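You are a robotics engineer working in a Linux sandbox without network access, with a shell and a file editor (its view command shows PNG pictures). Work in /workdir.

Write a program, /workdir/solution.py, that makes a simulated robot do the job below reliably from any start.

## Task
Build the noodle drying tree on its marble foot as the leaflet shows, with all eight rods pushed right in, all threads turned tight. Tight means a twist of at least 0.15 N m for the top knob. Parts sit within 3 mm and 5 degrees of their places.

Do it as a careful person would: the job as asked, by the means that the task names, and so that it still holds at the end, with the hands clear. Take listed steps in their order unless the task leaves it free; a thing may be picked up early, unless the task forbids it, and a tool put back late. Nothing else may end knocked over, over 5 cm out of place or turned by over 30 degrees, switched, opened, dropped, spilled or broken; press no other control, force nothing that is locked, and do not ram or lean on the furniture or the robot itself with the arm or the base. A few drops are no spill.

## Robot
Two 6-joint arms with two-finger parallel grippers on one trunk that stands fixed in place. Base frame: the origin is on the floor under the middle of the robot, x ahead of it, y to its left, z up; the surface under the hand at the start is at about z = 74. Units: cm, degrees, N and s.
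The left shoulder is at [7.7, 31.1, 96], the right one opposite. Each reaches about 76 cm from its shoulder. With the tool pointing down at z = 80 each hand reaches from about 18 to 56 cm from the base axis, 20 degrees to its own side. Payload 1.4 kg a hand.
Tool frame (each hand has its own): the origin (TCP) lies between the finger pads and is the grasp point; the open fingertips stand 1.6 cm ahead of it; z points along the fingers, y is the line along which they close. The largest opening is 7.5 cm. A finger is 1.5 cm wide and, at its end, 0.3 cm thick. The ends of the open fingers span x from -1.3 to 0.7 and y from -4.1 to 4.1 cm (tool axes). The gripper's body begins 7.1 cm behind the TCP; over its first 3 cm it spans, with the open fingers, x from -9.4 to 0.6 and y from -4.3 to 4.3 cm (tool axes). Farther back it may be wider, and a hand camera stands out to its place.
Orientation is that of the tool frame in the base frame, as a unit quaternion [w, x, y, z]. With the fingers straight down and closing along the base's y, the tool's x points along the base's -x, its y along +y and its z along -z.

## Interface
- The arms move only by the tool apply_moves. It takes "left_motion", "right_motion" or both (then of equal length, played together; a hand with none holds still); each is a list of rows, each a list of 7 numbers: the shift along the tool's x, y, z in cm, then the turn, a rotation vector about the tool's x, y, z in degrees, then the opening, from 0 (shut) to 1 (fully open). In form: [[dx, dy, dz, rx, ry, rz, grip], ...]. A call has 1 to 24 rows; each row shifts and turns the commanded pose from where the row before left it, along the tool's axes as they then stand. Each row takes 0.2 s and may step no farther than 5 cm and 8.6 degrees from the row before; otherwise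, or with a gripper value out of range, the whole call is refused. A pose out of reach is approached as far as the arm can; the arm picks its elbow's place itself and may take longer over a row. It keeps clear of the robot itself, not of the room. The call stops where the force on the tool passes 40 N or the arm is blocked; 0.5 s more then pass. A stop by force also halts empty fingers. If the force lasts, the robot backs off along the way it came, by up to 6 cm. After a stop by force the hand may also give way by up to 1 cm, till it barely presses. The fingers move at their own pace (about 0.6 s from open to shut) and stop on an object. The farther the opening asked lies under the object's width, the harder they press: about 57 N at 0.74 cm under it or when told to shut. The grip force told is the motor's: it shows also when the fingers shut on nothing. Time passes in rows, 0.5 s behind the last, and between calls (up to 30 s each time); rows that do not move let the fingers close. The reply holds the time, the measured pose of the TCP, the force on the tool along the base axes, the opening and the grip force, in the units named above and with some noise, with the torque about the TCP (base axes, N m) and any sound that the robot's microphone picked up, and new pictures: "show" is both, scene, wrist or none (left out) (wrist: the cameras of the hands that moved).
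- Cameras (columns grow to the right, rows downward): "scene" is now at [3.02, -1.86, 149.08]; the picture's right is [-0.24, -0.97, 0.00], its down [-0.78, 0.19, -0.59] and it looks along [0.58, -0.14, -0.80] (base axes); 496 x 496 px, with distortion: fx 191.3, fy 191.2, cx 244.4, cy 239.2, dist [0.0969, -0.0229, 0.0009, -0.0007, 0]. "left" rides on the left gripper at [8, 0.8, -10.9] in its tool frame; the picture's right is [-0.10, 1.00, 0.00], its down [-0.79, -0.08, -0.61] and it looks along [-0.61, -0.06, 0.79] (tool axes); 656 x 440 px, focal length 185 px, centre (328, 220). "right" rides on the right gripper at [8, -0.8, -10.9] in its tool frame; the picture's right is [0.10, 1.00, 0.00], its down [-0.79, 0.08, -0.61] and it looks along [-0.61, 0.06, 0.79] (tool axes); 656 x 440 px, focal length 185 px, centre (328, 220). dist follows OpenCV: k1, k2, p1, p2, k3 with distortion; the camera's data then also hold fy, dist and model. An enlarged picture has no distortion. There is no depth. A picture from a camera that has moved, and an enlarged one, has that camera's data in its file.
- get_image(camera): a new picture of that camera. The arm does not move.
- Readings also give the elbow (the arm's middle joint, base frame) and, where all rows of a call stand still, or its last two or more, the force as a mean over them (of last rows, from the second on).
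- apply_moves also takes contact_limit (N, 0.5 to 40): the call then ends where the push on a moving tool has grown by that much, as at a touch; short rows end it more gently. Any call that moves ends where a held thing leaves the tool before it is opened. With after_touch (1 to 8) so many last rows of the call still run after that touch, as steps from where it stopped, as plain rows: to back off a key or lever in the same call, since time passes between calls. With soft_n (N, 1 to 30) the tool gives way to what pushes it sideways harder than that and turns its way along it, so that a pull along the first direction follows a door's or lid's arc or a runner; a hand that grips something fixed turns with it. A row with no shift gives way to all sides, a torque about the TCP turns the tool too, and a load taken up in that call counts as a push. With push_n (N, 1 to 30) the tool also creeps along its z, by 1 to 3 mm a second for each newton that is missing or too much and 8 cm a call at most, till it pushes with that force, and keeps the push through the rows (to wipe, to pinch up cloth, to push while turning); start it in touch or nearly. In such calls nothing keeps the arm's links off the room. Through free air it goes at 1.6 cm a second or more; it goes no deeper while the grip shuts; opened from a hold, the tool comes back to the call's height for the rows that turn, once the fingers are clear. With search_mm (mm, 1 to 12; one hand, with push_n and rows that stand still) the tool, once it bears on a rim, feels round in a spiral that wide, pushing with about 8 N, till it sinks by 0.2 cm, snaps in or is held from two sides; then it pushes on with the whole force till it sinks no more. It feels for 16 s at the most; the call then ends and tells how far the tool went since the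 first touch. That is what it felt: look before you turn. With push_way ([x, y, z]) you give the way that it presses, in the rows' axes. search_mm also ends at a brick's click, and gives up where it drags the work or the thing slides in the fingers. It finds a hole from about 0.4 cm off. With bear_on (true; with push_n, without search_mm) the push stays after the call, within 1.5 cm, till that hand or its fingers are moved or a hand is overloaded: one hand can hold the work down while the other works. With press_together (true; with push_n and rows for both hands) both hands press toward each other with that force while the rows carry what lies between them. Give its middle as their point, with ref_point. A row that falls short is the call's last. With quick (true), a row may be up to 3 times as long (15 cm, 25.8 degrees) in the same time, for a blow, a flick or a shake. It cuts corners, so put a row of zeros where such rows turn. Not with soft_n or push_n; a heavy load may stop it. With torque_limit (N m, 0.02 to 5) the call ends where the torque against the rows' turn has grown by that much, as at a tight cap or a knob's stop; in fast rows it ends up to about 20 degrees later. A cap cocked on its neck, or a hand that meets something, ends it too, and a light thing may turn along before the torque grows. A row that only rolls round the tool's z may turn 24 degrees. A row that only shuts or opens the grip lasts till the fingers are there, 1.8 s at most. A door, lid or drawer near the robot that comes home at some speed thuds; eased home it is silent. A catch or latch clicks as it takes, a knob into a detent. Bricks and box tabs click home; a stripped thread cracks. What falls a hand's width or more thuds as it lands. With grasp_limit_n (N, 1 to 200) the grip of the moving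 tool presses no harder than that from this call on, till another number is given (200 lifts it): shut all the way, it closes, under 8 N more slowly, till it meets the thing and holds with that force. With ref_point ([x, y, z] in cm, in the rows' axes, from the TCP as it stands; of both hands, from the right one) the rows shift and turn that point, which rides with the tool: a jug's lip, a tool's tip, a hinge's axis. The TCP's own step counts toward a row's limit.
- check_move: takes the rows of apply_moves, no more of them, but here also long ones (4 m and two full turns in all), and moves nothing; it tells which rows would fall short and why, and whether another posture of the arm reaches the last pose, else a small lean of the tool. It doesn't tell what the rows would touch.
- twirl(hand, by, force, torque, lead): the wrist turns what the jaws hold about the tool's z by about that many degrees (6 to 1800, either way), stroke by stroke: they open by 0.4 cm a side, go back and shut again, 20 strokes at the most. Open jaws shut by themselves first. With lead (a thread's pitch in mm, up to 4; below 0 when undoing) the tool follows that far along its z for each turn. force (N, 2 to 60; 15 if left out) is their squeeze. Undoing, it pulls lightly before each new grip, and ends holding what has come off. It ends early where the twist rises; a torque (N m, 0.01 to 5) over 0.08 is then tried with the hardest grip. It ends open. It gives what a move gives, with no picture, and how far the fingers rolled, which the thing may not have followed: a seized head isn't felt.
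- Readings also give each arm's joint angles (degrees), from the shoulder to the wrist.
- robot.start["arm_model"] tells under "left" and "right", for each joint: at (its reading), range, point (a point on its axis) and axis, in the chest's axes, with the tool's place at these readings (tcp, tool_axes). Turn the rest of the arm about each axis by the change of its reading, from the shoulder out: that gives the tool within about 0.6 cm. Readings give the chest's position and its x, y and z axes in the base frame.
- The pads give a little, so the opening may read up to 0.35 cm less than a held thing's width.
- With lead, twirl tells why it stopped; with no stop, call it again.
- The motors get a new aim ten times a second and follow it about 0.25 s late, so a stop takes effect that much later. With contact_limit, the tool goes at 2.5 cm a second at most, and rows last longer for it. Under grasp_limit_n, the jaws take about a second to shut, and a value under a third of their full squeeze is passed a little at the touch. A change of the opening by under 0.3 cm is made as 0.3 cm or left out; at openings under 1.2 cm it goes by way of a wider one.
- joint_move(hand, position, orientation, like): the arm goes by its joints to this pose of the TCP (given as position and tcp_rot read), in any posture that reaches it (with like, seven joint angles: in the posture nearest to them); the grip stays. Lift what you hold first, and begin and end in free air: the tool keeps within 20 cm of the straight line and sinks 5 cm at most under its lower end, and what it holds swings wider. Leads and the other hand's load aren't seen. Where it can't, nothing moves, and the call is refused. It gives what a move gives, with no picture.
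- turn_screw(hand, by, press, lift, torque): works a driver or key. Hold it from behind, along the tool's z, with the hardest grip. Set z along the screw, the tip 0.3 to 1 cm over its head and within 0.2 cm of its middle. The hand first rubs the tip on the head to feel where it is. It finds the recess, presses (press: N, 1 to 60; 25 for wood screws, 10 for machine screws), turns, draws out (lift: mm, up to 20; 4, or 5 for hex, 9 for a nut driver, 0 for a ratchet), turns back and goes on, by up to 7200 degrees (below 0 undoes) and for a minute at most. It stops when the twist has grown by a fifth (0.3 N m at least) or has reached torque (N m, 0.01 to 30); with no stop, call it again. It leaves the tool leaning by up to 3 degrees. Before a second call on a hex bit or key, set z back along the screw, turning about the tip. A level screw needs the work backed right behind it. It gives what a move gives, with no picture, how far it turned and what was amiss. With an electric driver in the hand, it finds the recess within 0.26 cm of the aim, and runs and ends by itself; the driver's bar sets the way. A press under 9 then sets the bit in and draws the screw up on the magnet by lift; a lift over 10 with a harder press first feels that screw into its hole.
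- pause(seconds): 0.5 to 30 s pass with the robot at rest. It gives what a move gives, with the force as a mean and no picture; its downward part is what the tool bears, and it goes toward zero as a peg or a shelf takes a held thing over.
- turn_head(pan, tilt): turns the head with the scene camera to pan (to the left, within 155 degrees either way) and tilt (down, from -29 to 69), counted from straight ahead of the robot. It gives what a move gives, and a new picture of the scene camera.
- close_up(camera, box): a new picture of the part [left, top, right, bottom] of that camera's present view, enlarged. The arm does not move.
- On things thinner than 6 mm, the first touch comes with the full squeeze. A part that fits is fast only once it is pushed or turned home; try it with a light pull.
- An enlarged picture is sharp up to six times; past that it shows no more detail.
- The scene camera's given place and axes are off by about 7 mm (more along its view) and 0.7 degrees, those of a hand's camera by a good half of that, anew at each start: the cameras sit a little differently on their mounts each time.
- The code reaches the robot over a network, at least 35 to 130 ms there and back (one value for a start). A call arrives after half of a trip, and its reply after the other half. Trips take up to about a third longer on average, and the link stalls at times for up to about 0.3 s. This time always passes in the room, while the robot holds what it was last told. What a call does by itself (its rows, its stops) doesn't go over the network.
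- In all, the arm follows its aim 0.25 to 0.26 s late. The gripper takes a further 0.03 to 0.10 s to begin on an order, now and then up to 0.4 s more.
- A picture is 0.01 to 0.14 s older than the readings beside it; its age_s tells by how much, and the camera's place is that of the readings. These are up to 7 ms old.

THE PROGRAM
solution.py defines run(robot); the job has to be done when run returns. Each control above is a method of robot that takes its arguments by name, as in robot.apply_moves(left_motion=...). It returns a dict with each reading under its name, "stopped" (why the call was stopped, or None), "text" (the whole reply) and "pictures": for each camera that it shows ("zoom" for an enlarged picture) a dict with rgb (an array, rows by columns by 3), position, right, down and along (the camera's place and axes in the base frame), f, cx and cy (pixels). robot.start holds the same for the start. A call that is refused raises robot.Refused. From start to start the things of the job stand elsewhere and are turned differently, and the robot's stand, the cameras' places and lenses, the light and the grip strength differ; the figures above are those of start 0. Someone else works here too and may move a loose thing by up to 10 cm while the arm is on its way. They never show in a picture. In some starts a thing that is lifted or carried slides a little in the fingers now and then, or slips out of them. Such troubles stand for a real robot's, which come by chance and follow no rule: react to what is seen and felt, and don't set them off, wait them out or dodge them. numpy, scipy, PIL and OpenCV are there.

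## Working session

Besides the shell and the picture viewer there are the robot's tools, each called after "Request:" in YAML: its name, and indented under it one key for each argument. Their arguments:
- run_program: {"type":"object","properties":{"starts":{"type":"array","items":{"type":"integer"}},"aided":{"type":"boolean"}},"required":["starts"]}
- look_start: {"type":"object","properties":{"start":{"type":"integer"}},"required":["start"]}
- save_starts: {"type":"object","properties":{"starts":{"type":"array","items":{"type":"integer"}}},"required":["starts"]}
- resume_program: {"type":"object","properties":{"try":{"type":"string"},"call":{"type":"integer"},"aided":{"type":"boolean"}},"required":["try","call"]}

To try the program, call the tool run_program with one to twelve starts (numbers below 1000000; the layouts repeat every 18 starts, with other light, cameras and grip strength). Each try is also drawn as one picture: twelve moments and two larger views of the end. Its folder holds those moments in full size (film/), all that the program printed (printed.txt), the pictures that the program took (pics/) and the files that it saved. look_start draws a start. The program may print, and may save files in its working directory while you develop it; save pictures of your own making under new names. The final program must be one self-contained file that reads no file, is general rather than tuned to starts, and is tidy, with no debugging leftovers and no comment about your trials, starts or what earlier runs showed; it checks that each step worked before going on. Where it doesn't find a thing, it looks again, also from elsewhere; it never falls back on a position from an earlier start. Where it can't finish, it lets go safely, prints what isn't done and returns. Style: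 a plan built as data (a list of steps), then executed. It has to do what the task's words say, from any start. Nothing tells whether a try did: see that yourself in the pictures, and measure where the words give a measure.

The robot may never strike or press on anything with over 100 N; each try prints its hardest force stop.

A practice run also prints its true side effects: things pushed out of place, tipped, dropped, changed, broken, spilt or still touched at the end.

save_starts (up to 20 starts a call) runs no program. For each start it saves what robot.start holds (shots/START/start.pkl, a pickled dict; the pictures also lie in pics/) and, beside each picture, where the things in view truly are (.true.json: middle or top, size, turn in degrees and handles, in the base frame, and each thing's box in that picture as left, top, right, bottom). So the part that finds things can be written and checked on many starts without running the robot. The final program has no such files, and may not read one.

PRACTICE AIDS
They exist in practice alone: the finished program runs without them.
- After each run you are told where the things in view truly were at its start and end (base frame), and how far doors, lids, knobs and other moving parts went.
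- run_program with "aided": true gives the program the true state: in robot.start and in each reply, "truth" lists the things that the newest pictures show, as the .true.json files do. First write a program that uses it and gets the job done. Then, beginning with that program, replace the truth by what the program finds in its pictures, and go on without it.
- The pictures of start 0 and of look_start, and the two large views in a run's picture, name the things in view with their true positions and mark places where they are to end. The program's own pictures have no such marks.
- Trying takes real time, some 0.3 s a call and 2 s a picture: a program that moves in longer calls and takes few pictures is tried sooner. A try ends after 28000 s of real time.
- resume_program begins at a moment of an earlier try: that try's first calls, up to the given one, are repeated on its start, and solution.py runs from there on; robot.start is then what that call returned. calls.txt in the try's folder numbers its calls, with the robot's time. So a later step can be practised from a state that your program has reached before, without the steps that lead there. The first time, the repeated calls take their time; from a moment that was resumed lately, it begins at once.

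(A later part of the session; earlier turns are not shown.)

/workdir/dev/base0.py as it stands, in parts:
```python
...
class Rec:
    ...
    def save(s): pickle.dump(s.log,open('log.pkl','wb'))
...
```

View /tmp/a.png

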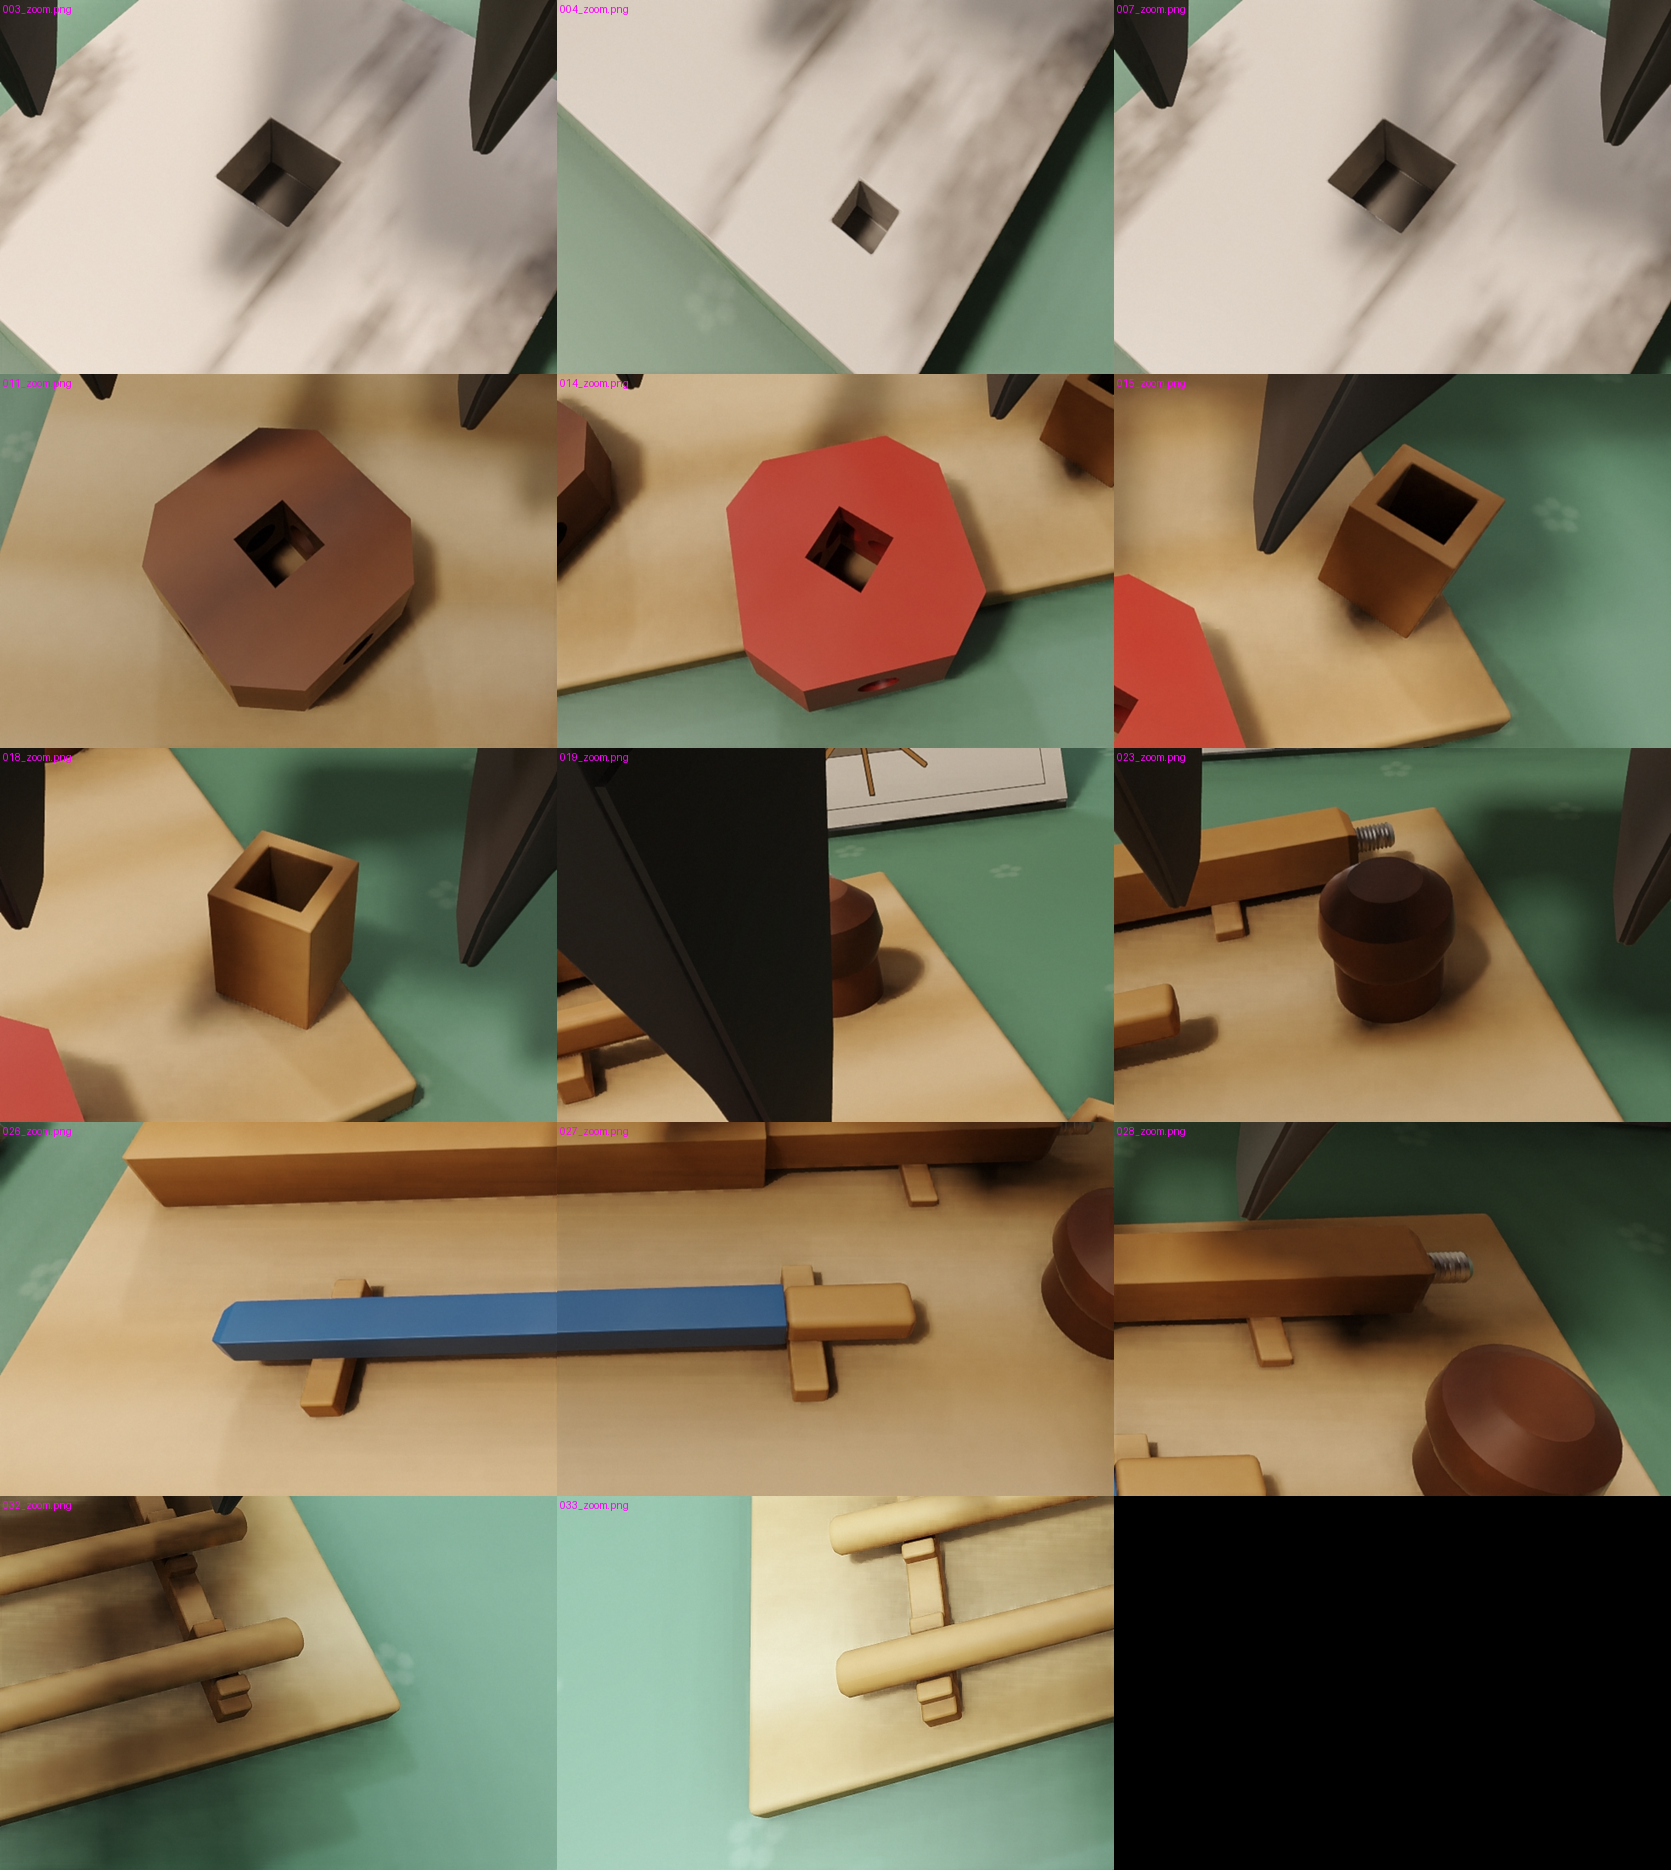

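```bash
cd /workdir; mkdir -p src; cat > src/a_geom.py <<'E'
# ---------------------------------------------------------------- geometry

X, Y, Z = np.eye(3)


def unit(v):
    v = np.asarray(v, float)
    return v / np.maximum(np.linalg.norm(v, axis=-1, keepdims=True), 1e-12)


def rot(degrees):
    """Rotation matrix of a rotation vector given in degrees."""
    return cv2.Rodrigues(np.radians(np.asarray(degrees, float)))[0]


def rotvec(R):
    return np.degrees(Rotation.from_matrix(R[:3, :3]).as_rotvec())


def pose(p=(0, 0, 0), R=None):
    T = np.eye(4)
    T[:3, 3] = p
    if R is not None:
        T[:3, :3] = R[:3, :3]
    return T


def shift(x=0.0, y=0.0, z=0.0):
    return pose((x, y, z))


def turn(axis, degrees):
    return pose(R=rot(np.asarray(axis, float) * degrees))


def inv(T):
    return pose(-T[:3, :3].T @ T[:3, 3], T[:3, :3].T)


def apply(T, points):
    return np.asarray(points, float) @ T[:3, :3].T + T[:3, 3]


def nudged(T, d):
    """T shifted by d[:3] and turned about its own origin by d[3:], in the outer axes."""
    return pose(T[:3, 3] + d[:3], rot(d[3:6]) @ T[:3, :3])


def offset(T, base):
    """The nudge that takes base to T."""
    return np.r_[T[:3, 3] - base[:3, 3], rotvec(T[:3, :3] @ base[:3, :3].T)]


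def frame(p, z, x=X):
    """Pose at p with its z axis along z and its x axis as near to x as can be."""
    z = unit(z)
    if np.linalg.norm(np.cross(z, x)) < 1e-6:
        x = np.roll(x, 1)
    y = unit(np.cross(z, x))
    return pose(p, np.column_stack([np.cross(y, z), y, z]))


def heading(v):
    return float(np.degrees(np.arctan2(v[1], v[0])))


def level(degrees):
    return np.array([np.cos(np.radians(degrees)), np.sin(np.radians(degrees)), 0.0])


def angle(a, b):
    return float(np.degrees(np.arccos(np.clip(unit(a) @ unit(b), -1, 1))))


def wrap(degrees, period=360.0):
    return (degrees + period / 2) % period - period / 2


def norm(v):
    return float(np.linalg.norm(v))
E
cat > dev/head.py <<'E'
import itertools
from dataclasses import dataclass, field

import cv2
import numpy as np
from scipy.optimize import least_squares
from scipy.spatial import ConvexHull
from scipy.spatial.transform import Rotation
E
cat > src/b_shape.py <<'E'
# ---------------------------------------------------------------- shapes

class Convex:
    """The convex hull of some points, as planes."""

    def __init__(self, points):
        self.points = np.asarray(points, float)
        planes = np.unique(ConvexHull(self.points).equations.round(6), axis=0)
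        self.normals, self.offsets = planes[:, :3], planes[:, 3]

    def hides(self, points, eye, grow):
        """Which of the points it hides from the eye, when grown by so much."""
        start = points @ self.normals.T + self.offsets - grow
        rate = (eye - points) @ self.normals.T
        cross = -start / np.where(np.abs(rate) < 1e-9, 1e-9, rate)
        enter = np.where(rate < 0, cross, 0).max(axis=1)
        leave = np.where(rate >= 0, cross, 1).min(axis=1)
        return np.maximum(enter, 0) < np.minimum(leave, 1)

    def distance(self, points):
        return (points @ self.normals.T + self.offsets).max(axis=-1)


def square(side, centre=(0, 0), degrees=0.0):
    corners = [level(degrees + 45 + 90 * k)[:2] * side / np.sqrt(2) for k in range(4)]
    return np.array(corners) + centre


def circle(radius, count=16):
    return np.array([level(360 * k / count)[:2] * radius for k in range(count)])


def at_height(outline, z):
    return np.column_stack([outline, np.full(len(outline), float(z))])


def block(xs, ys, zs):
    return Convex(list(itertools.product(xs, ys, zs)))


class Shape:
    """A rigid thing as the cameras see it: points on its edges, round flanks, solid pieces."""

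    def __init__(self, spacing=0.15):
        self.spacing = spacing
        self.edges = np.zeros((0, 4, 3))
        self.flanks = np.zeros((0, 3))
        self.solids = []

    def edge(self, a, b, face, other_face):
        count = max(2, int(norm(b - a) / self.spacing))
        rows = [[a + (b - a) * (k + 0.5) / count, unit(b - a), unit(face), unit(other_face)]
                for k in range(count)]
        self.edges = np.concatenate([self.edges, rows])

    def prism(self, outline, low, high, ends=(True, True), hollow=False):
        """The edges of an upright prism, or of a hole of that form."""
        for a, b, c in zip(outline, np.roll(outline, -1, 0), np.roll(outline, -2, 0)):
            bottom, top = at_height([a, b, c], low), at_height([a, b, c], high)
            side, following = np.cross(np.diff(top, axis=0), Z) * (-1 if hollow else 1)
            self.edge(bottom[1], top[1], side, following)
            if ends[0]:
                self.edge(bottom[0], bottom[1], side, -Z)
            if ends[1]:
                self.edge(top[0], top[1], side, Z)
        return self

    def solid(self, outline, low, high):
        self.solids.append(Convex(np.vstack([at_height(outline, low), at_height(outline, high)])))
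        return self

    def walls(self, outline, hole, low, high):
        """Solid pieces between an outline and a square hole in it."""
        for a, b in zip(hole, np.roll(hole, -1, 0)):
            out = unit(a + b - 2 * hole.mean(axis=0))
            depth = (outline - a) @ out
            points = list(outline[depth > 0])
            for p, q, u, v in zip(outline, np.roll(outline, -1, 0), depth, np.roll(depth, -1)):
                if u * v < 0:
                    points.append(p + (q - p) * u / (u - v))
            self.solid(np.array(points), low, high)
        return self

    def ring(self, T, radius, slopes, count=28):
        """A circular edge about T's z between two faces, given as (outward, upward) normals."""
        rows = []
        for k in range(count):
            out = level(360 * k / count)
            faces = [unit(out * r + Z * z) for r, z in slopes]
            rows.append(np.array([out * radius, np.cross(Z, out), *faces]) @ T[:3, :3].T)
            rows[-1][0] += T[:3, 3]
        self.edges = np.concatenate([self.edges, rows])
        return self

    def lathe(self, profile, rims=()):
        """A round body about z from (radius, height) points, with edges at the named ones."""
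        profile = np.array(profile, float)
        steps = np.diff(profile, axis=0)
        faces = [(0, -1)] + [(dz, -dr) for dr, dz in steps] + [(0, 1)]
        for k in rims:
            self.ring(shift(z=profile[k, 1]), profile[k, 0], faces[k:k + 2])
        for (r, z), (dr, dz) in zip(profile, steps):
            if dz > 0:
                count = max(1, int(dz / self.spacing))
                part = (np.arange(count) + 0.5) / count
                rows = np.column_stack([r + dr * part, z + dz * part, np.full(count, dr / dz)])
                self.flanks = np.vstack([self.flanks, rows])
                self.solids.append(Convex(np.vstack([at_height(circle(r), z),
                                                     at_height(circle(r + dr), z + dz)])))
        return self

    def outline(self, eye):
        """Points and tangents of the edges that face an eye given in the shape's own frame."""
        points, tangents, first, second = self.edges.transpose(1, 0, 2)
        sight = unit(eye - points)
        facing = np.sort([(sight * first).sum(1), (sight * second).sum(1)], axis=0)
        shown = (facing[1] > 0.1) & ((facing[0] < 0.02) | (facing[0] > 0.1))
        points, tangents = [points[shown]], [tangents[shown]]
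        radius, height, slope = self.flanks.T
        cosine = (radius + slope * (eye[2] - height)) / max(norm(eye[:2]), 1e-6)
        real = np.abs(cosine) < 0.97
        for side in (-1, 1):
            phi = np.arctan2(eye[1], eye[0]) + side * np.arccos(cosine[real])
            out = np.column_stack([np.cos(phi), np.sin(phi), 0 * phi])
            points.append(out * radius[real, None] + height[real, None] * Z)
            tangents.append(unit(out * slope[real, None] + Z))
        return np.vstack(points), np.vstack(tangents)

    def hides(self, T, points, eye, grow):
        back = inv(T)
        points, eye = apply(back, points), apply(back, eye)
        hidden = np.zeros(len(points), bool)
        for solid in self.solids:
            hidden |= solid.hides(points, eye, grow)
        return hidden

    def corners(self):
        return np.vstack([solid.points for solid in self.solids])
E
cat > src/c_view.py <<'E'
# ---------------------------------------------------------------- pictures and edge fitting

class View:
    """A picture, the pose of its camera and the things that may stand in its way."""

    def __init__(self, picture, camera, screens=()):
        self.rgb = np.ascontiguousarray(picture['rgb'])
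        self.f, self.centre = picture['f'], np.array([picture['cx'], picture['cy']]) - 0.5
        self.camera, self.screens = camera, list(screens)
        self.size = np.array(self.rgb.shape[1::-1])
        self.slopes = {}

    def project(self, points):
        local = apply(inv(self.camera), points)
        return local[..., :2] / np.maximum(local[..., 2:], 0.5) * self.f + self.centre

    def ray(self, pixel):
        local = np.concatenate([(pixel - self.centre) / self.f, np.ones_like(pixel[..., :1])], -1)
        return unit(local @ self.camera[:3, :3].T)

    def at_level(self, pixel, z):
        ray, eye = self.ray(np.asarray(pixel, float)), self.camera[:3, 3]
        return eye + ray * (z - eye[2]) / ray[..., 2:]

    def inside(self, pixels, margin=3):
        return np.all((pixels > margin) & (pixels < self.size - 1 - margin), axis=-1)

    def slope(self, blur):
        """The picture's gradients along columns and rows, in lightness and two colour axes."""
        if blur not in self.slopes:
            smooth = cv2.GaussianBlur(self.rgb.astype(np.float32), (0, 0), blur)
            mix = np.array([[0.33, 0.34, 0.33], [0.9, -0.9, 0], [0.4, 0.4, -0.8]], np.float32)
            tones = np.log(smooth + 35) @ mix.T * (100 * blur)
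            self.slopes[blur] = [cv2.Sobel(tones, -1, *order, scale=1 / 8)
                                 for order in ((1, 0), (0, 1))]
        return self.slopes[blur]

    def strength(self, pixels, normals, blur, along=(0,)):
        """How clearly an edge with the given normal runs through each pixel (rows of pixels)."""
        nx, ny = normals[..., 0, None], normals[..., 1, None]
        tangents = normals[..., ::-1] * (-1, 1)
        gx = gy = 0
        for step in along:
            at = (pixels + tangents * step).astype(np.float32)
            columns, rows = (cv2.remap(s, at, None, cv2.INTER_LINEAR) for s in self.slope(blur))
            gx, gy = gx + columns / len(along), gy + rows / len(along)
        across = np.linalg.norm(gx * nx + gy * ny, axis=-1)
        return np.maximum(across - np.linalg.norm(gy * nx - gx * ny, axis=-1), 0)

    def visible(self, shape, T):
        """The edge points of a shape at T that show in this picture, with their tangents."""
        eye = self.camera[:3, 3]
        points, tangents = shape.outline(apply(inv(T), eye))
        keep = self.inside(self.project(apply(T, points)))
        points, tangents = points[keep], tangents[keep]
        for screen, place, grow in [(shape, T, -0.015), *self.screens]:
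            keep = ~screen.hides(place, apply(T, points), eye, grow)
            points, tangents = points[keep], tangents[keep]
        return points, tangents

    def trace(self, T, points, tangents):
        """Pixels of edge points and the edges' normals there."""
        pixels = self.project(apply(T, points))
        run = unit(self.project(apply(T, points + 0.01 * tangents)) - pixels)
        return pixels, run[:, ::-1] * (1, -1)

    def rates(self, T, points, normals):
        """Pixels that edge points move along their normals for each unit of a nudge of T."""
        world = apply(T, points)
        local = apply(inv(self.camera), world)
        push = np.column_stack([normals, -(normals * local[:, :2]).sum(1) / local[:, 2]])
        push = (push * self.f / local[:, 2:]) @ self.camera[:3, :3].T
        return np.hstack([push, np.radians(np.cross(world - T[:3, 3], push))])


def nearest_edges(view, pixels, normals, reach):
    """Distance along each normal to the likeliest edge, and a weight for it."""
    span = int(np.ceil(2.5 * reach)) + 1
    steps = np.arange(-span, span + 1.0)
    lines = pixels[:, None] + normals[:, None] * steps[:, None]
    blur = 1.0 if reach < 5 else 1.8
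    power = view.strength(lines, normals[:, None], blur, (-2, 0, 2))
    left, mid, right = power[:, :-2], power[:, 1:-1], power[:, 2:]
    peak = (mid > left) & (mid >= right)
    place = steps[1:-1] + 0.5 * (left - right) / np.minimum(left - 2 * mid + right, -1e-6) * peak
    weight = peak * mid ** 2 / (mid ** 2 + 2.0 ** 2)
    liking = weight * mid ** 0.3 * np.exp(-0.5 * (place / reach) ** 2)
    rows, best = np.arange(len(pixels)), liking.argmax(axis=1)
    return place[rows, best], weight[rows, best]


@dataclass
class Fit:
    pose: np.ndarray
    information: np.ndarray
    support: float
    count: int


def spread(shifts, turns, axes=None):
    """Information matrix for standard deviations in cm and degrees along some axes."""
    deviations = np.r_[np.broadcast_to(shifts, 3), np.broadcast_to(turns, 3)]
    both = np.kron(np.eye(2), np.eye(3) if axes is None else axes[:3, :3])
    return both @ np.diag(deviations ** -2.0) @ both.T


def refine(views, shape, T, prior, belief, reaches=(8, 5, 3, 2, 1.2, 1.0)):
    """Fit a shape's pose to the edges in the views, starting at T and drawn toward prior."""
    information, support, count = np.zeros((6, 6)), 0.0, 0
    for reach in reaches:
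        rates, gaps, weights = [], [], []
        for view in views:
            points, tangents = view.visible(shape, T)
            if len(points):
                pixels, normals = view.trace(T, points, tangents)
                gap, weight = nearest_edges(view, pixels, normals, reach)
                rates.append(view.rates(T, points, normals))
                gaps.append(gap)
                weights.append(weight)
        if not rates:
            return Fit(T, np.zeros((6, 6)), 0.0, 0)
        rates, gaps, weights = np.vstack(rates), np.concatenate(gaps), np.concatenate(weights)
        step, drift, count = np.zeros(6), offset(T, prior), len(gaps)
        for _ in range(4):
            trust = weights / (1 + ((gaps - rates @ step) / (0.7 * reach)) ** 2) ** 2
            scaled = rates * (trust * min(0.25, 25 / count) / (0.5 * reach) ** 2)[:, None]
            information = scaled.T @ rates
            step = np.linalg.solve(information + belief, scaled.T @ gaps - belief @ drift)
        T = nudged(T, step)
        support = float(np.mean(weights * np.exp(-0.5 * ((gaps - rates @ step) / 1.2) ** 2)))
    return Fit(T, information, support, count)
E
cat > dev/load.py <<'E'
import glob,json,pickle,os
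exec(open('/workdir/dev/head.py').read())
for _f in sorted(glob.glob('/workdir/src/*.py')):
    exec(compile(open(_f).read(),_f,'exec'))
from PIL import Image
np.set_printoptions(precision=3,suppress=True,linewidth=170)
def loadpic(path):
    d=json.load(open(path[:-4]+'.json')); d['rgb']=np.array(Image.open(path).convert('RGB')); return d
def rawcam(p):
    R=np.column_stack([p['right'],p['down'],p['along']]); u,_,v=np.linalg.svd(R); return pose(p['position'],u@v)
def loadview(path):
    p=loadpic(path); return View(p,rawcam(p))
def draw(view,items,scale=1):
    im=cv2.resize(view.rgb,None,fx=scale,fy=scale,interpolation=cv2.INTER_CUBIC)
    for k,(shape,T) in enumerate(items):
        pts,_=view.visible(shape,T)
        for u in view.project(apply(T,pts)):
            cv2.circle(im,tuple(np.round(((u+.5)*scale-.5)*16).astype(int).tolist()),14,[(0,255,255),(255,0,255),(255,255,0),(0,255,0)][k%4],-1,cv2.LINE_AA,4)
    return im
def sheet(ims,out='/tmp/a.png',cols=3,scale=1,flip=False):
    ims=[cv2.resize(i[::-1,::-1] if flip else i,None,fx=scale,fy=scale,interpolation=cv2.INTER_AREA) for i in ims]
    h=max(i.shape[0] for i in ims);w=max(i.shape[1] for i in ims);cols=min(cols,len(ims))
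    M=np.zeros((h*((len(ims)+cols-1)//cols),w*cols,3),np.uint8)
    for k,i in enumerate(ims): M[h*(k//cols):h*(k//cols)+i.shape[0],w*(k%cols):w*(k%cols)+i.shape[1]]=i
    Image.fromarray(M).save(out)
E
cat > dev/t1.py <<'E'
exec(open('/workdir/dev/load.py').read())
def foot(big=2.5,small=1.1,sx=4.7,sy=-4.7,d1=2.5,d2=2):
    s=Shape(.3).prism(square(15),-3.2,0).walls(square(15),square(big),-3.2,0); s.spacing=.15
    s.prism(square(big),-d1,0,(False,True),True); s.prism(square(small,(sx,sy)),-d2,0,(False,True),True)
    return s
def octagon(c): return np.array([(3,c-3),(3,3-c),(3-c,3),(c-3,3),(-3,3-c),(-3,c-3),(c-3,-3),(3-c,-3)])
def hub(deg,hole=1.9,c=1.1):
    s=Shape().prism(octagon(c),-1.3,1.3).prism(square(hole,degrees=deg),-1.3,1.3,hollow=True).walls(octagon(c),square(hole,degrees=deg),-1.3,1.3)
    return s
P='runs/005_start0/pics/'
ims=[]
for f,sh,T in [('002_right',foot(),pose([48.9,-7.3,77.2],rot(Z*-95))),('003_zoom',foot(),pose([48.9,-7.3,77.2],rot(Z*-95))),('011_zoom',hub(0),pose([36,-29,76.3],rot(Z*134))),('014_zoom',hub(45),pose([31.3,-39.2,76.3],rot(Z*-179)))]:
    v=loadview(P+f+'.png')
    ft=refine([v],sh,T,T,spread(1,5),(30,20,12,8,5,3,2,1.2,1) if 'zoom' in f else (10,6,4,3,2,1.2,1))
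    print(offset(ft.pose,T),ft.support,ft.count)
    ims.append(draw(v,[(sh,ft.pose),(sh,T)]))
sheet(ims,cols=2,flip=True)
E
python3 dev/t1.py
```

```text
[-0.024 -0.068  0.994 -0.586  0.133  2.675] 0.700414697729499 256
[-0.023 -0.026  0.976 -1.127  0.341  2.758] 0.7830690383430459 122
[ 0.012 -0.154  0.637  3.176  0.76   3.422] 0.42011960256316455 245
[-0.308 -0.348  0.888 -2.134  1.139  1.525] 0.4382459462474837 290
```

View /tmp/a.png

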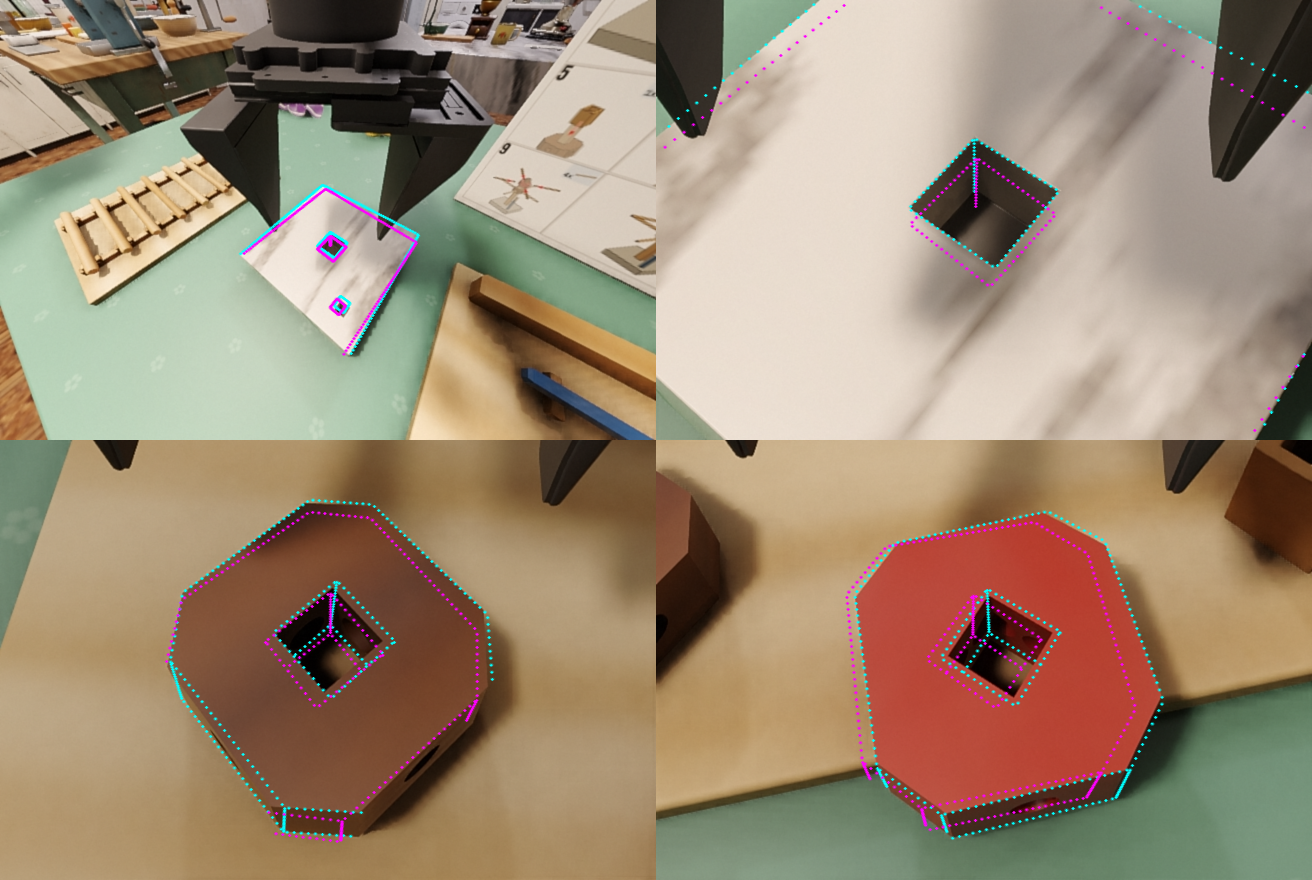

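```bash
cd /workdir; cat > src/d_kin.py <<'E'
# ---------------------------------------------------------------- the arms' kinematics

SIDE = {'left': 1, 'right': -1}
UPPER_ARM, FOREARM, WRIST, HAND = 26.4, (24.5, 6.0), 7.4, (16.63, 4.4)
JOINT_LOW = np.array([-148, -88, 2, -88, 2, -118.0])
JOINT_HIGH = np.array([173, 118, 175, 88, 178, 118.0])
TOOL_AXES = np.array([[0, 0, 1], [0, 1, 0], [-1, 0, 0.0]])
DOWN = np.diag([-1.0, 1.0, -1.0])


def arm_base(hand):
    return np.array([6.0, 30.0 * SIDE[hand], 96.0])


def links(hand, q):
    """The frames after each of the six joints, and the tool's."""
    side = SIDE[hand]
    joints = [(arm_base(hand), -side * Z, q[0]), ((2, 0, 0), Y, q[1]),
              ((0, 0, UPPER_ARM), Y, q[2] - 90), ((FOREARM[0], 0, FOREARM[1]), Y, q[3]),
              ((WRIST, 0, 0), side * Z, q[4] - 90), ((0, 0, 0), -side * X, q[5])]
    frames = [np.eye(4)]
    for place, axis, degrees in joints:
        frames.append(frames[-1] @ pose(place, rot(axis * degrees)))
    return frames[1:] + [frames[-1] @ pose((HAND[0], 0, -HAND[1]), TOOL_AXES)]


def joint_axes(hand):
    side = SIDE[hand]
    return np.array([-side * Z, Y, Y, Y, side * Z, -side * X])


def joints_for(hand, T):
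    """Joint angles that put the tool at T; beyond the arm's length the elbow's goes negative."""
    side = SIDE[hand]
    wrist = apply(T, (-HAND[1], 0, -HAND[0])) - arm_base(hand)
    swing = heading(wrist)
    axes = rot(-swing * Z) @ T[:3, :3] @ TOOL_AXES.T
    pitch = wrap(np.degrees(np.arctan2(-axes[2, 0], axes[0, 0])) - 45) + 45
    yaw = np.degrees(np.arcsin(np.clip(axes[1, 0], -1, 1)))
    roll = np.degrees(np.arctan2(-axes[1, 2], axes[1, 1]))
    out = np.hypot(wrist[0], wrist[1]) - 2 - WRIST * np.cos(np.radians(pitch))
    up = wrist[2] + WRIST * np.sin(np.radians(pitch))
    span, fore = np.hypot(out, up), np.hypot(*FOREARM)
    bend = np.arccos(np.clip((span ** 2 - UPPER_ARM ** 2 - fore ** 2) / (2 * UPPER_ARM * fore), -1, 1))
    shoulder = np.degrees(np.arctan2(out, up) - np.arctan2(fore * np.sin(bend),
                                                           UPPER_ARM + fore * np.cos(bend)))
    elbow = np.degrees(bend + np.arctan2(FOREARM[1], FOREARM[0]))
    elbow -= 20 * max(0.0, span - UPPER_ARM - fore)
    return np.array([-side * swing, shoulder, elbow, pitch - shoulder - elbow + 90,
                     90 + side * yaw, -side * roll])


def slack(hand, T):
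    """Degrees that the joints have to spare at this tool pose; the elbow is to stay bent."""
    q = joints_for(hand, T)
    return float(min((q - JOINT_LOW).min(), (JOINT_HIGH - q).min(), (q[2] - 28) / 2,
                     q[4] - 12, 168 - q[4]))


def aimed(p, bearing=0.0, pitch=0.0, roll=0.0):
    """Tool pose at p: fingers down, raised by pitch toward the bearing, then rolled."""
    return pose(p, rot(Z * bearing) @ rot(-Y * pitch) @ DOWN @ rot(Z * roll))
E
cat > dev/t2.py <<'E'
exec(open('/workdir/dev/load.py').read())
log=pickle.load(open('runs/005_start0/log.pkl','rb'))
def rp(d,h):
    q=d[h+'_tcp_rot']; return pose(d[h+'_position'],Rotation.from_quat([*q[1:],q[0]]).as_matrix())
for n,kw,d in log[:14]:
    if 'right_position' not in d: print(n,list(d)); continue
    h='right';q=np.delete(d[h+'_joint angles'],2);T=rp(d,h)
    F=links(h,q)[-1]
    s=''
    for c,p in d['pictures'].items():
        if c in('right','zoom'): C=inv(F)@rawcam(p); s=str(np.r_[C[:3,3],rotvec(C)])
    print(n,q,offset(F,T),(joints_for(h,F)-q).round(3).max(),s)
print(list(log[1][2]))
d=log[0][2];h='left';q=np.delete(d[h+'_joint angles'],2);F=links(h,q)[-1];print(offset(F,rp(d,h)),joints_for(h,F)-q)
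for h in SIDE:
  for k in range(3):
    q=np.random.uniform([-60,0,40,-60,20,-110],[60,60,140,80,160,110]);print(np.abs(joints_for(h,links(h,q)[-1])-q).max())
E
python3 dev/t2.py
```

```text
start [28.6 11.4 94.9 73.8 89.7 28.4] [-0.017  0.029  0.04  -0.013  0.002 -0.029] -0.0 [  8.     -0.74  -10.871 -30.461 -27.805  81.156]
apply_moves [28.1 58.1 44.9 76.8 89.9 -2. ] [-0.022  0.037  0.02   0.123  0.092  0.083] -0.0 
get_image ['stopped', 'text', 'taken', 'pictures']
close_up ['stopped', 'text', '5.05 times; it has an f, cx and cy of its own', 'pictures']
close_up ['stopped', 'text', '5.00 times; it has an f, cx and cy of its own', 'pictures']
apply_moves [27.7 67.9 27.  87.5 90.1 -1.6] [-0.027  0.    -0.047 -0.099  0.116 -0.021] -0.0 
get_image ['stopped', 'text', 'taken', 'pictures']
close_up ['stopped', 'text', '5.05 times; it has an f, cx and cy of its own', 'pictures']
apply_moves [  1.5  27.5 104.5  48.8  90.7   2. ] [-0.01  -0.     0.005 -0.036  0.091 -0.037] -0.0 
get_image ['stopped', 'text', 'taken', 'pictures']
close_up ['stopped', 'text', '4.10 times; it has an f, cx and cy of its own', 'pictures']
apply_moves [-18.2  20.6 113.5  46.   89.7  -3.3] [ 0.02   0.012  0.017 -0.039 -0.068  0.031] -0.0 
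get_image ['stopped', 'text', 'taken', 'pictures']
close_up ['stopped', 'text', '4.10 times; it has an f, cx and cy of its own', 'pictures']
['stopped', 'text', 'time', 'left_position', 'left_tcp_rot', 'left_wrist_force', 'left_ft_torque', 'left_finger_gap', 'left_finger_force', 'left_joint angles', 'left_elbow', 'right_position', 'right_tcp_rot', 'right_wrist_force', 'right_ft_torque', 'right_finger_gap', 'right_finger_force', 'right_joint angles', 'right_elbow', "right joints allow a turn about the tool's z of", 'chest position', 'chest axes', 'head pan, tilt', 'pictures']
[-0.013  0.018  0.018 -0.005 -0.019 -0.011] [ 0. -0.  0.  0.  0.  0.]
6.394884621840902e-14
6.394884621840902e-14
2.842170943040401e-14
3.552713678800501e-14
2.842170943040401e-14
4.263256414560601e-14
```

```bash
cd /workdir; cat > dev/mk.sh <<'E'
#!/bin/bash
# usage: mk.sh main.py  -> solution.py = head + src + main
cd /workdir
( cat dev/head.py; for f in src/*.py; do echo; echo; cat $f; done; echo; cat "$@" ) > solution.py
python3 -m py_compile solution.py
E
chmod +x dev/mk.sh
cat > dev/e_common.py <<'E'
import pickle
class Rec:
    def __init__(s,r): s.r=r; s.start=r.start; s.Refused=r.Refused; s.log=[('start',{},s.strip(r.start))]
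    def strip(s,d):
        d=dict(d); d['pictures']={c:{k:v for k,v in p.items() if k!='rgb'} for c,p in d.get('pictures',{}).items()}; return d
    def __getattr__(s,n):
        def f(**kw):
            o=getattr(s.r,n)(**kw); s.log.append((n,kw,s.strip(o))); return o
        return f
    def save(s): pickle.dump(s.log,open('log.pkl','wb'))
E
cat > dev/e1.py <<'E'
class B:
    def __init__(s,robot):
        s.r=robot; s.last=robot.start; s.grip={'left':1,'right':1}
    def q(s,h): return np.delete(s.last[h+'_joint angles'],2)
    def T(s,h): return links(h,s.q(h))[-1]
    def go(s,h,T,grip=None,**kw):
        if grip is not None: s.grip[h]=grip
        T0=s.T(h); q0=s.q(h); q1=joints_for(h,T)
        n=int(max(1,np.ceil(norm(offset(T,T0)[:3])/2.5),np.ceil(np.abs(q1-q0).sum()/7)))
        rows=[];P=T0
        for i in range(1,n+1):
            N=links(h,q0+(q1-q0)*i/n)[-1]; N[:3,3]=T0[:3,3]+(T[:3,3]-T0[:3,3])*i/n
            D=inv(P)@N; P=N
            rows.append([*map(float,D[:3,3]),*map(float,rotvec(D)),s.grip[h]])
        for i in range(0,n,24):
            s.last=s.r.apply_moves(**{h+'_motion':rows[i:i+24]},**kw)
        return s.last
    def rel(s,h,row,n=1,**kw):
        s.last=s.r.apply_moves(**{h+'_motion':[list(row)+[s.grip[h]]]*n},**kw); return s.last
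def run(robot):
    robot=Rec(robot); b=B(robot); rng=np.random.default_rng(0)
    F=np.array([37.5,1.6,77.2])
    b.go('left',aimed([25,45,95],30))
    for h in ('right','left'):
        bear=heading(F-arm_base(h))
        b.go(h,aimed(F+[-2,0,10],bear))
        for g in (1,.6,.3,0):
            b.grip[h]=g; b.rel(h,[0]*6,4); robot.get_image(camera=h)
            robot.close_up(camera=h,box=[218,180,438,328])
        b.grip[h]=1; b.rel(h,[0]*6,4)
        if h=='right':
            for ax in range(3):
                for d in [.05]*5+[-.05]*5+[.2,.2,-.2,-.2,0,0]:
                    p0=np.array(b.last[h+'_position']); row=[0]*6; row[ax]=d; b.rel(h,row)
                    print(ax,d,(np.array(b.last[h+'_position'])-p0).round(2),b.last[h+'_wrist_force'])
        k=0
        while k<22:
            T=aimed(F+rng.uniform([-6,-6,9],[6,6,22]),bear,rng.uniform(-10,50))@turn(X,rng.uniform(-35,35))@turn(Z,rng.uniform(-100,100))
            C=T@pose([8,0,-10.9]); d=unit(apply(inv(C),F))
            if slack(h,T)<5 or angle(d,[-.45,0,.89])>25: continue
            k+=1
            b.go(h,T); robot.get_image(camera=h)
            if k%6==0:
                for row in ([0,1,0,0,0,0],[1,0,0,0,0,0],[0,0,0,0,0,8]):
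                    for sg in (1,-1):
                        b.rel(h,[sg*r for r in row],2); b.go(h,T); robot.get_image(camera=h)
        b.go(h,aimed([25,45*SIDE[h],95],30*SIDE[h]))
    robot.save()
E
dev/mk.sh dev/e_common.py dev/e1.py
```

```text
(no output)
```

Request:
run_program:
  starts: [13]

```text
start 13: the program ran to its end; ended at 434 s after 301 calls; force stops 0; side effects: none; picture: runs/006_start13/film.png
truly, at the start (base frame, cm): marble foot middle [37.5, 1.6, 75.6], turned -31.0 degrees; noodle post middle [43.7, -27.7, 76.2], turned -93.0 degrees; dark hub middle [25.8, -14.5, 76.3], turned 157.0 degrees; hub spacer middle [30.0, -24.3, 76.7], turned 175.0 degrees; red hub middle [20.0, -28.7, 76.1], turned 171.0 degrees; drying rod middle [23.1, 31.6, 76.3], turned -9.0 degrees; drying rod middle [26.4, 31.1, 76.3], turned -9.0 degrees; drying rod middle [29.8, 30.6, 76.3], turned -9.0 degrees; drying rod middle [33.2, 30.0, 76.3], turned -9.0 degrees; drying rod middle [36.5, 29.5, 76.3], turned -9.0 degrees; drying rod middle [39.9, 29.0, 76.3], turned -9.0 degrees; drying rod middle [43.2, 28.5, 76.3], turned -9.0 degrees; drying rod middle [46.6, 27.9, 76.3], turned -9.0 degrees; lifting stick middle [38.2, -26.8, 76.3], turned -117.0 degrees; top knob middle [37.8, -39.4, 76.7], turned -142.0 degrees; rod board middle [34.8, 29.8, 75.1], turned -99.0 degrees
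truly, at the end (base frame, cm): marble foot middle [37.5, 1.6, 75.6], turned -31.0 degrees; noodle post middle [43.7, -27.7, 76.2], turned -93.0 degrees; dark hub middle [25.8, -14.5, 76.3], turned 157.0 degrees; hub spacer middle [30.0, -24.3, 76.7], turned 175.0 degrees; red hub middle [20.0, -28.7, 76.1], turned 171.0 degrees; drying rod middle [23.1, 31.6, 76.3], turned -9.0 degrees; drying rod middle [26.4, 31.1, 76.3], turned -9.0 degrees; drying rod middle [29.8, 30.6, 76.3], turned -9.0 degrees; drying rod middle [33.2, 30.0, 76.3], turned -9.0 degrees; drying rod middle [36.5, 29.5, 76.3], turned -9.0 degrees; drying rod middle [39.9, 29.0, 76.3], turned -9.0 degrees; drying rod middle [43.2, 28.5, 76.3], turned -9.0 degrees; drying rod middle [46.6, 27.9, 76.3], turned -9.0 degrees; lifting stick middle [38.2, -26.8, 76.3], turned -117.0 degrees; top knob middle [37.8, -39.4, 76.7], turned -142.0 degrees; rod board middle [34.8, 29.8, 75.1], turned -99.0 degrees
0 0.05 [ 0.    0.   -0.01] [0.1, 0.4, 1.1]
0 0.05 [-0.05 -0.01 -0.03] [-0.8, 0.7, 0.6]
0 0.05 [-0.1  -0.08 -0.1 ] [0.8, 0.4, 0.2]
0 0.05 [-0.08 -0.06 -0.05] [0.8, 1.0, 1.4]
0 0.05 [-0.03 -0.1  -0.08] [-1.0, -1.4, -1.2]
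0 -0.05 [ 0.   -0.03  0.02] [0.7, -0.4, -0.9]
0 -0.05 [0.03 0.03 0.03] [-1.0, -0.8, -0.3]
0 -0.05 [0.   0.02 0.04] [-0.2, -0.7, -0.6]
0 -0.05 [-0.01  0.04 -0.01] [0.1, 0.2, -0.9]
0 -0.05 [0.11 0.06 0.11] [-0.1, -0.5, -0.6]
0 0.2 [-0.16 -0.1  -0.14] [0.7, 0.4, 1.1]
0 0.2 [-0.17 -0.19  0.06] [0.6, 1.0, -0.1]
0 -0.2 [0.17 0.3  0.31] [-2.6, -2.6, -0.1]
0 -0.2 [0.25 0.14 0.07] [-0.6, -1.3, -0.6]
0 0 [0. 0. 0.] [-0.8, -0.8, -0.2]
0 0 [0.01 0.   0.  ] [-0.5, -0.6, 0.3]
1 0.05 [-0.06  0.06 -0.05] [-2.7, -3.6, -0.5]
1 0.05 [0.06 0.   0.12] [-0.5, -1.2, -0.2]
1 0.05 [-0.01  0.03  0.  ] [-0.6, 0.0, -2.0]
1 0.05 [-0.05  0.06  0.01] [0.1, -0.6, 0.7]
1 0.05 [-0.01  0.   -0.01] [1.0, -0.4, 0.5]
1 -0.05 [-0.01 -0.03 -0.03] [-0.3, -0.6, -0.7]
1 -0.05 [ 0.18 -0.05  0.07] [2.0, 1.5, 0.0]
1 -0.05 [-0.08  0.06 -0.01] [0.2, -0.1, 1.2]
1 -0.05 [ 0.01 -0.01  0.01] [0.3, -0.3, 0.8]
1 -0.05 [-0.08 -0.16 -0.15] [0.5, 0.8, 0.3]
1 0.2 [-0.06  0.06  0.  ] [-1.0, 0.3, -0.2]
1 0.2 [-0.05  0.09 -0.01] [-0.4, -1.0, 0.1]
1 -0.2 [ 0.17 -0.08  0.04] [2.2, 2.8, 1.1]
1 -0.2 [-0.05  0.   -0.03] [0.6, 0.8, 0.2]
1 0 [0. 0. 0.] [0.7, 0.4, -0.1]
1 0 [ 0.    0.   -0.01] [0.6, 0.7, 0.8]
2 0.05 [-0.02  0.03 -0.02] [-0.4, -0.1, 0.2]
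2 0.05 [ 0.   -0.06 -0.08] [1.3, 0.4, -0.3]
2 0.05 [-0.01 -0.01 -0.01] [-0.3, 0.2, 0.5]
2 0.05 [ 0.04  0.05 -0.08] [1.2, 1.8, 1.1]
2 0.05 [-0.04 -0.01  0.02] [-0.1, 0.9, 0.5]
2 -0.05 [ 0.   -0.04 -0.01] [0.9, 1.3, 0.1]
2 -0.05 [-0.08 -0.01  0.  ] [-2.0, -3.0, -0.5]
2 -0.05 [0.05 0.   0.02] [-0.6, -0.4, 0.5]
2 -0.05 [0. 0. 0.] [0.3, 0.1, -0.4]
2 -0.05 [0.05 0.01 0.1 ] [-0.1, -1.0, 0.1]
2 0.2 [-0.05 -0.07 -0.25] [0.1, -0.2, 0.5]
2 0.2 [-0.02 -0.01 -0.16] [1.5, 0.8, -0.6]
2 -0.2 [ 0.05 -0.05  0.08] [2.5, 0.9, -0.7]
2 -0.2 [-0.05  0.09  0.18] [-0.3, -0.4, 0.0]
2 0 [ 0.02  0.   -0.02] [-1.2, -1.0, -0.5]
2 0 [0. 0. 0.] [-0.7, -1.0, 0.4]
```

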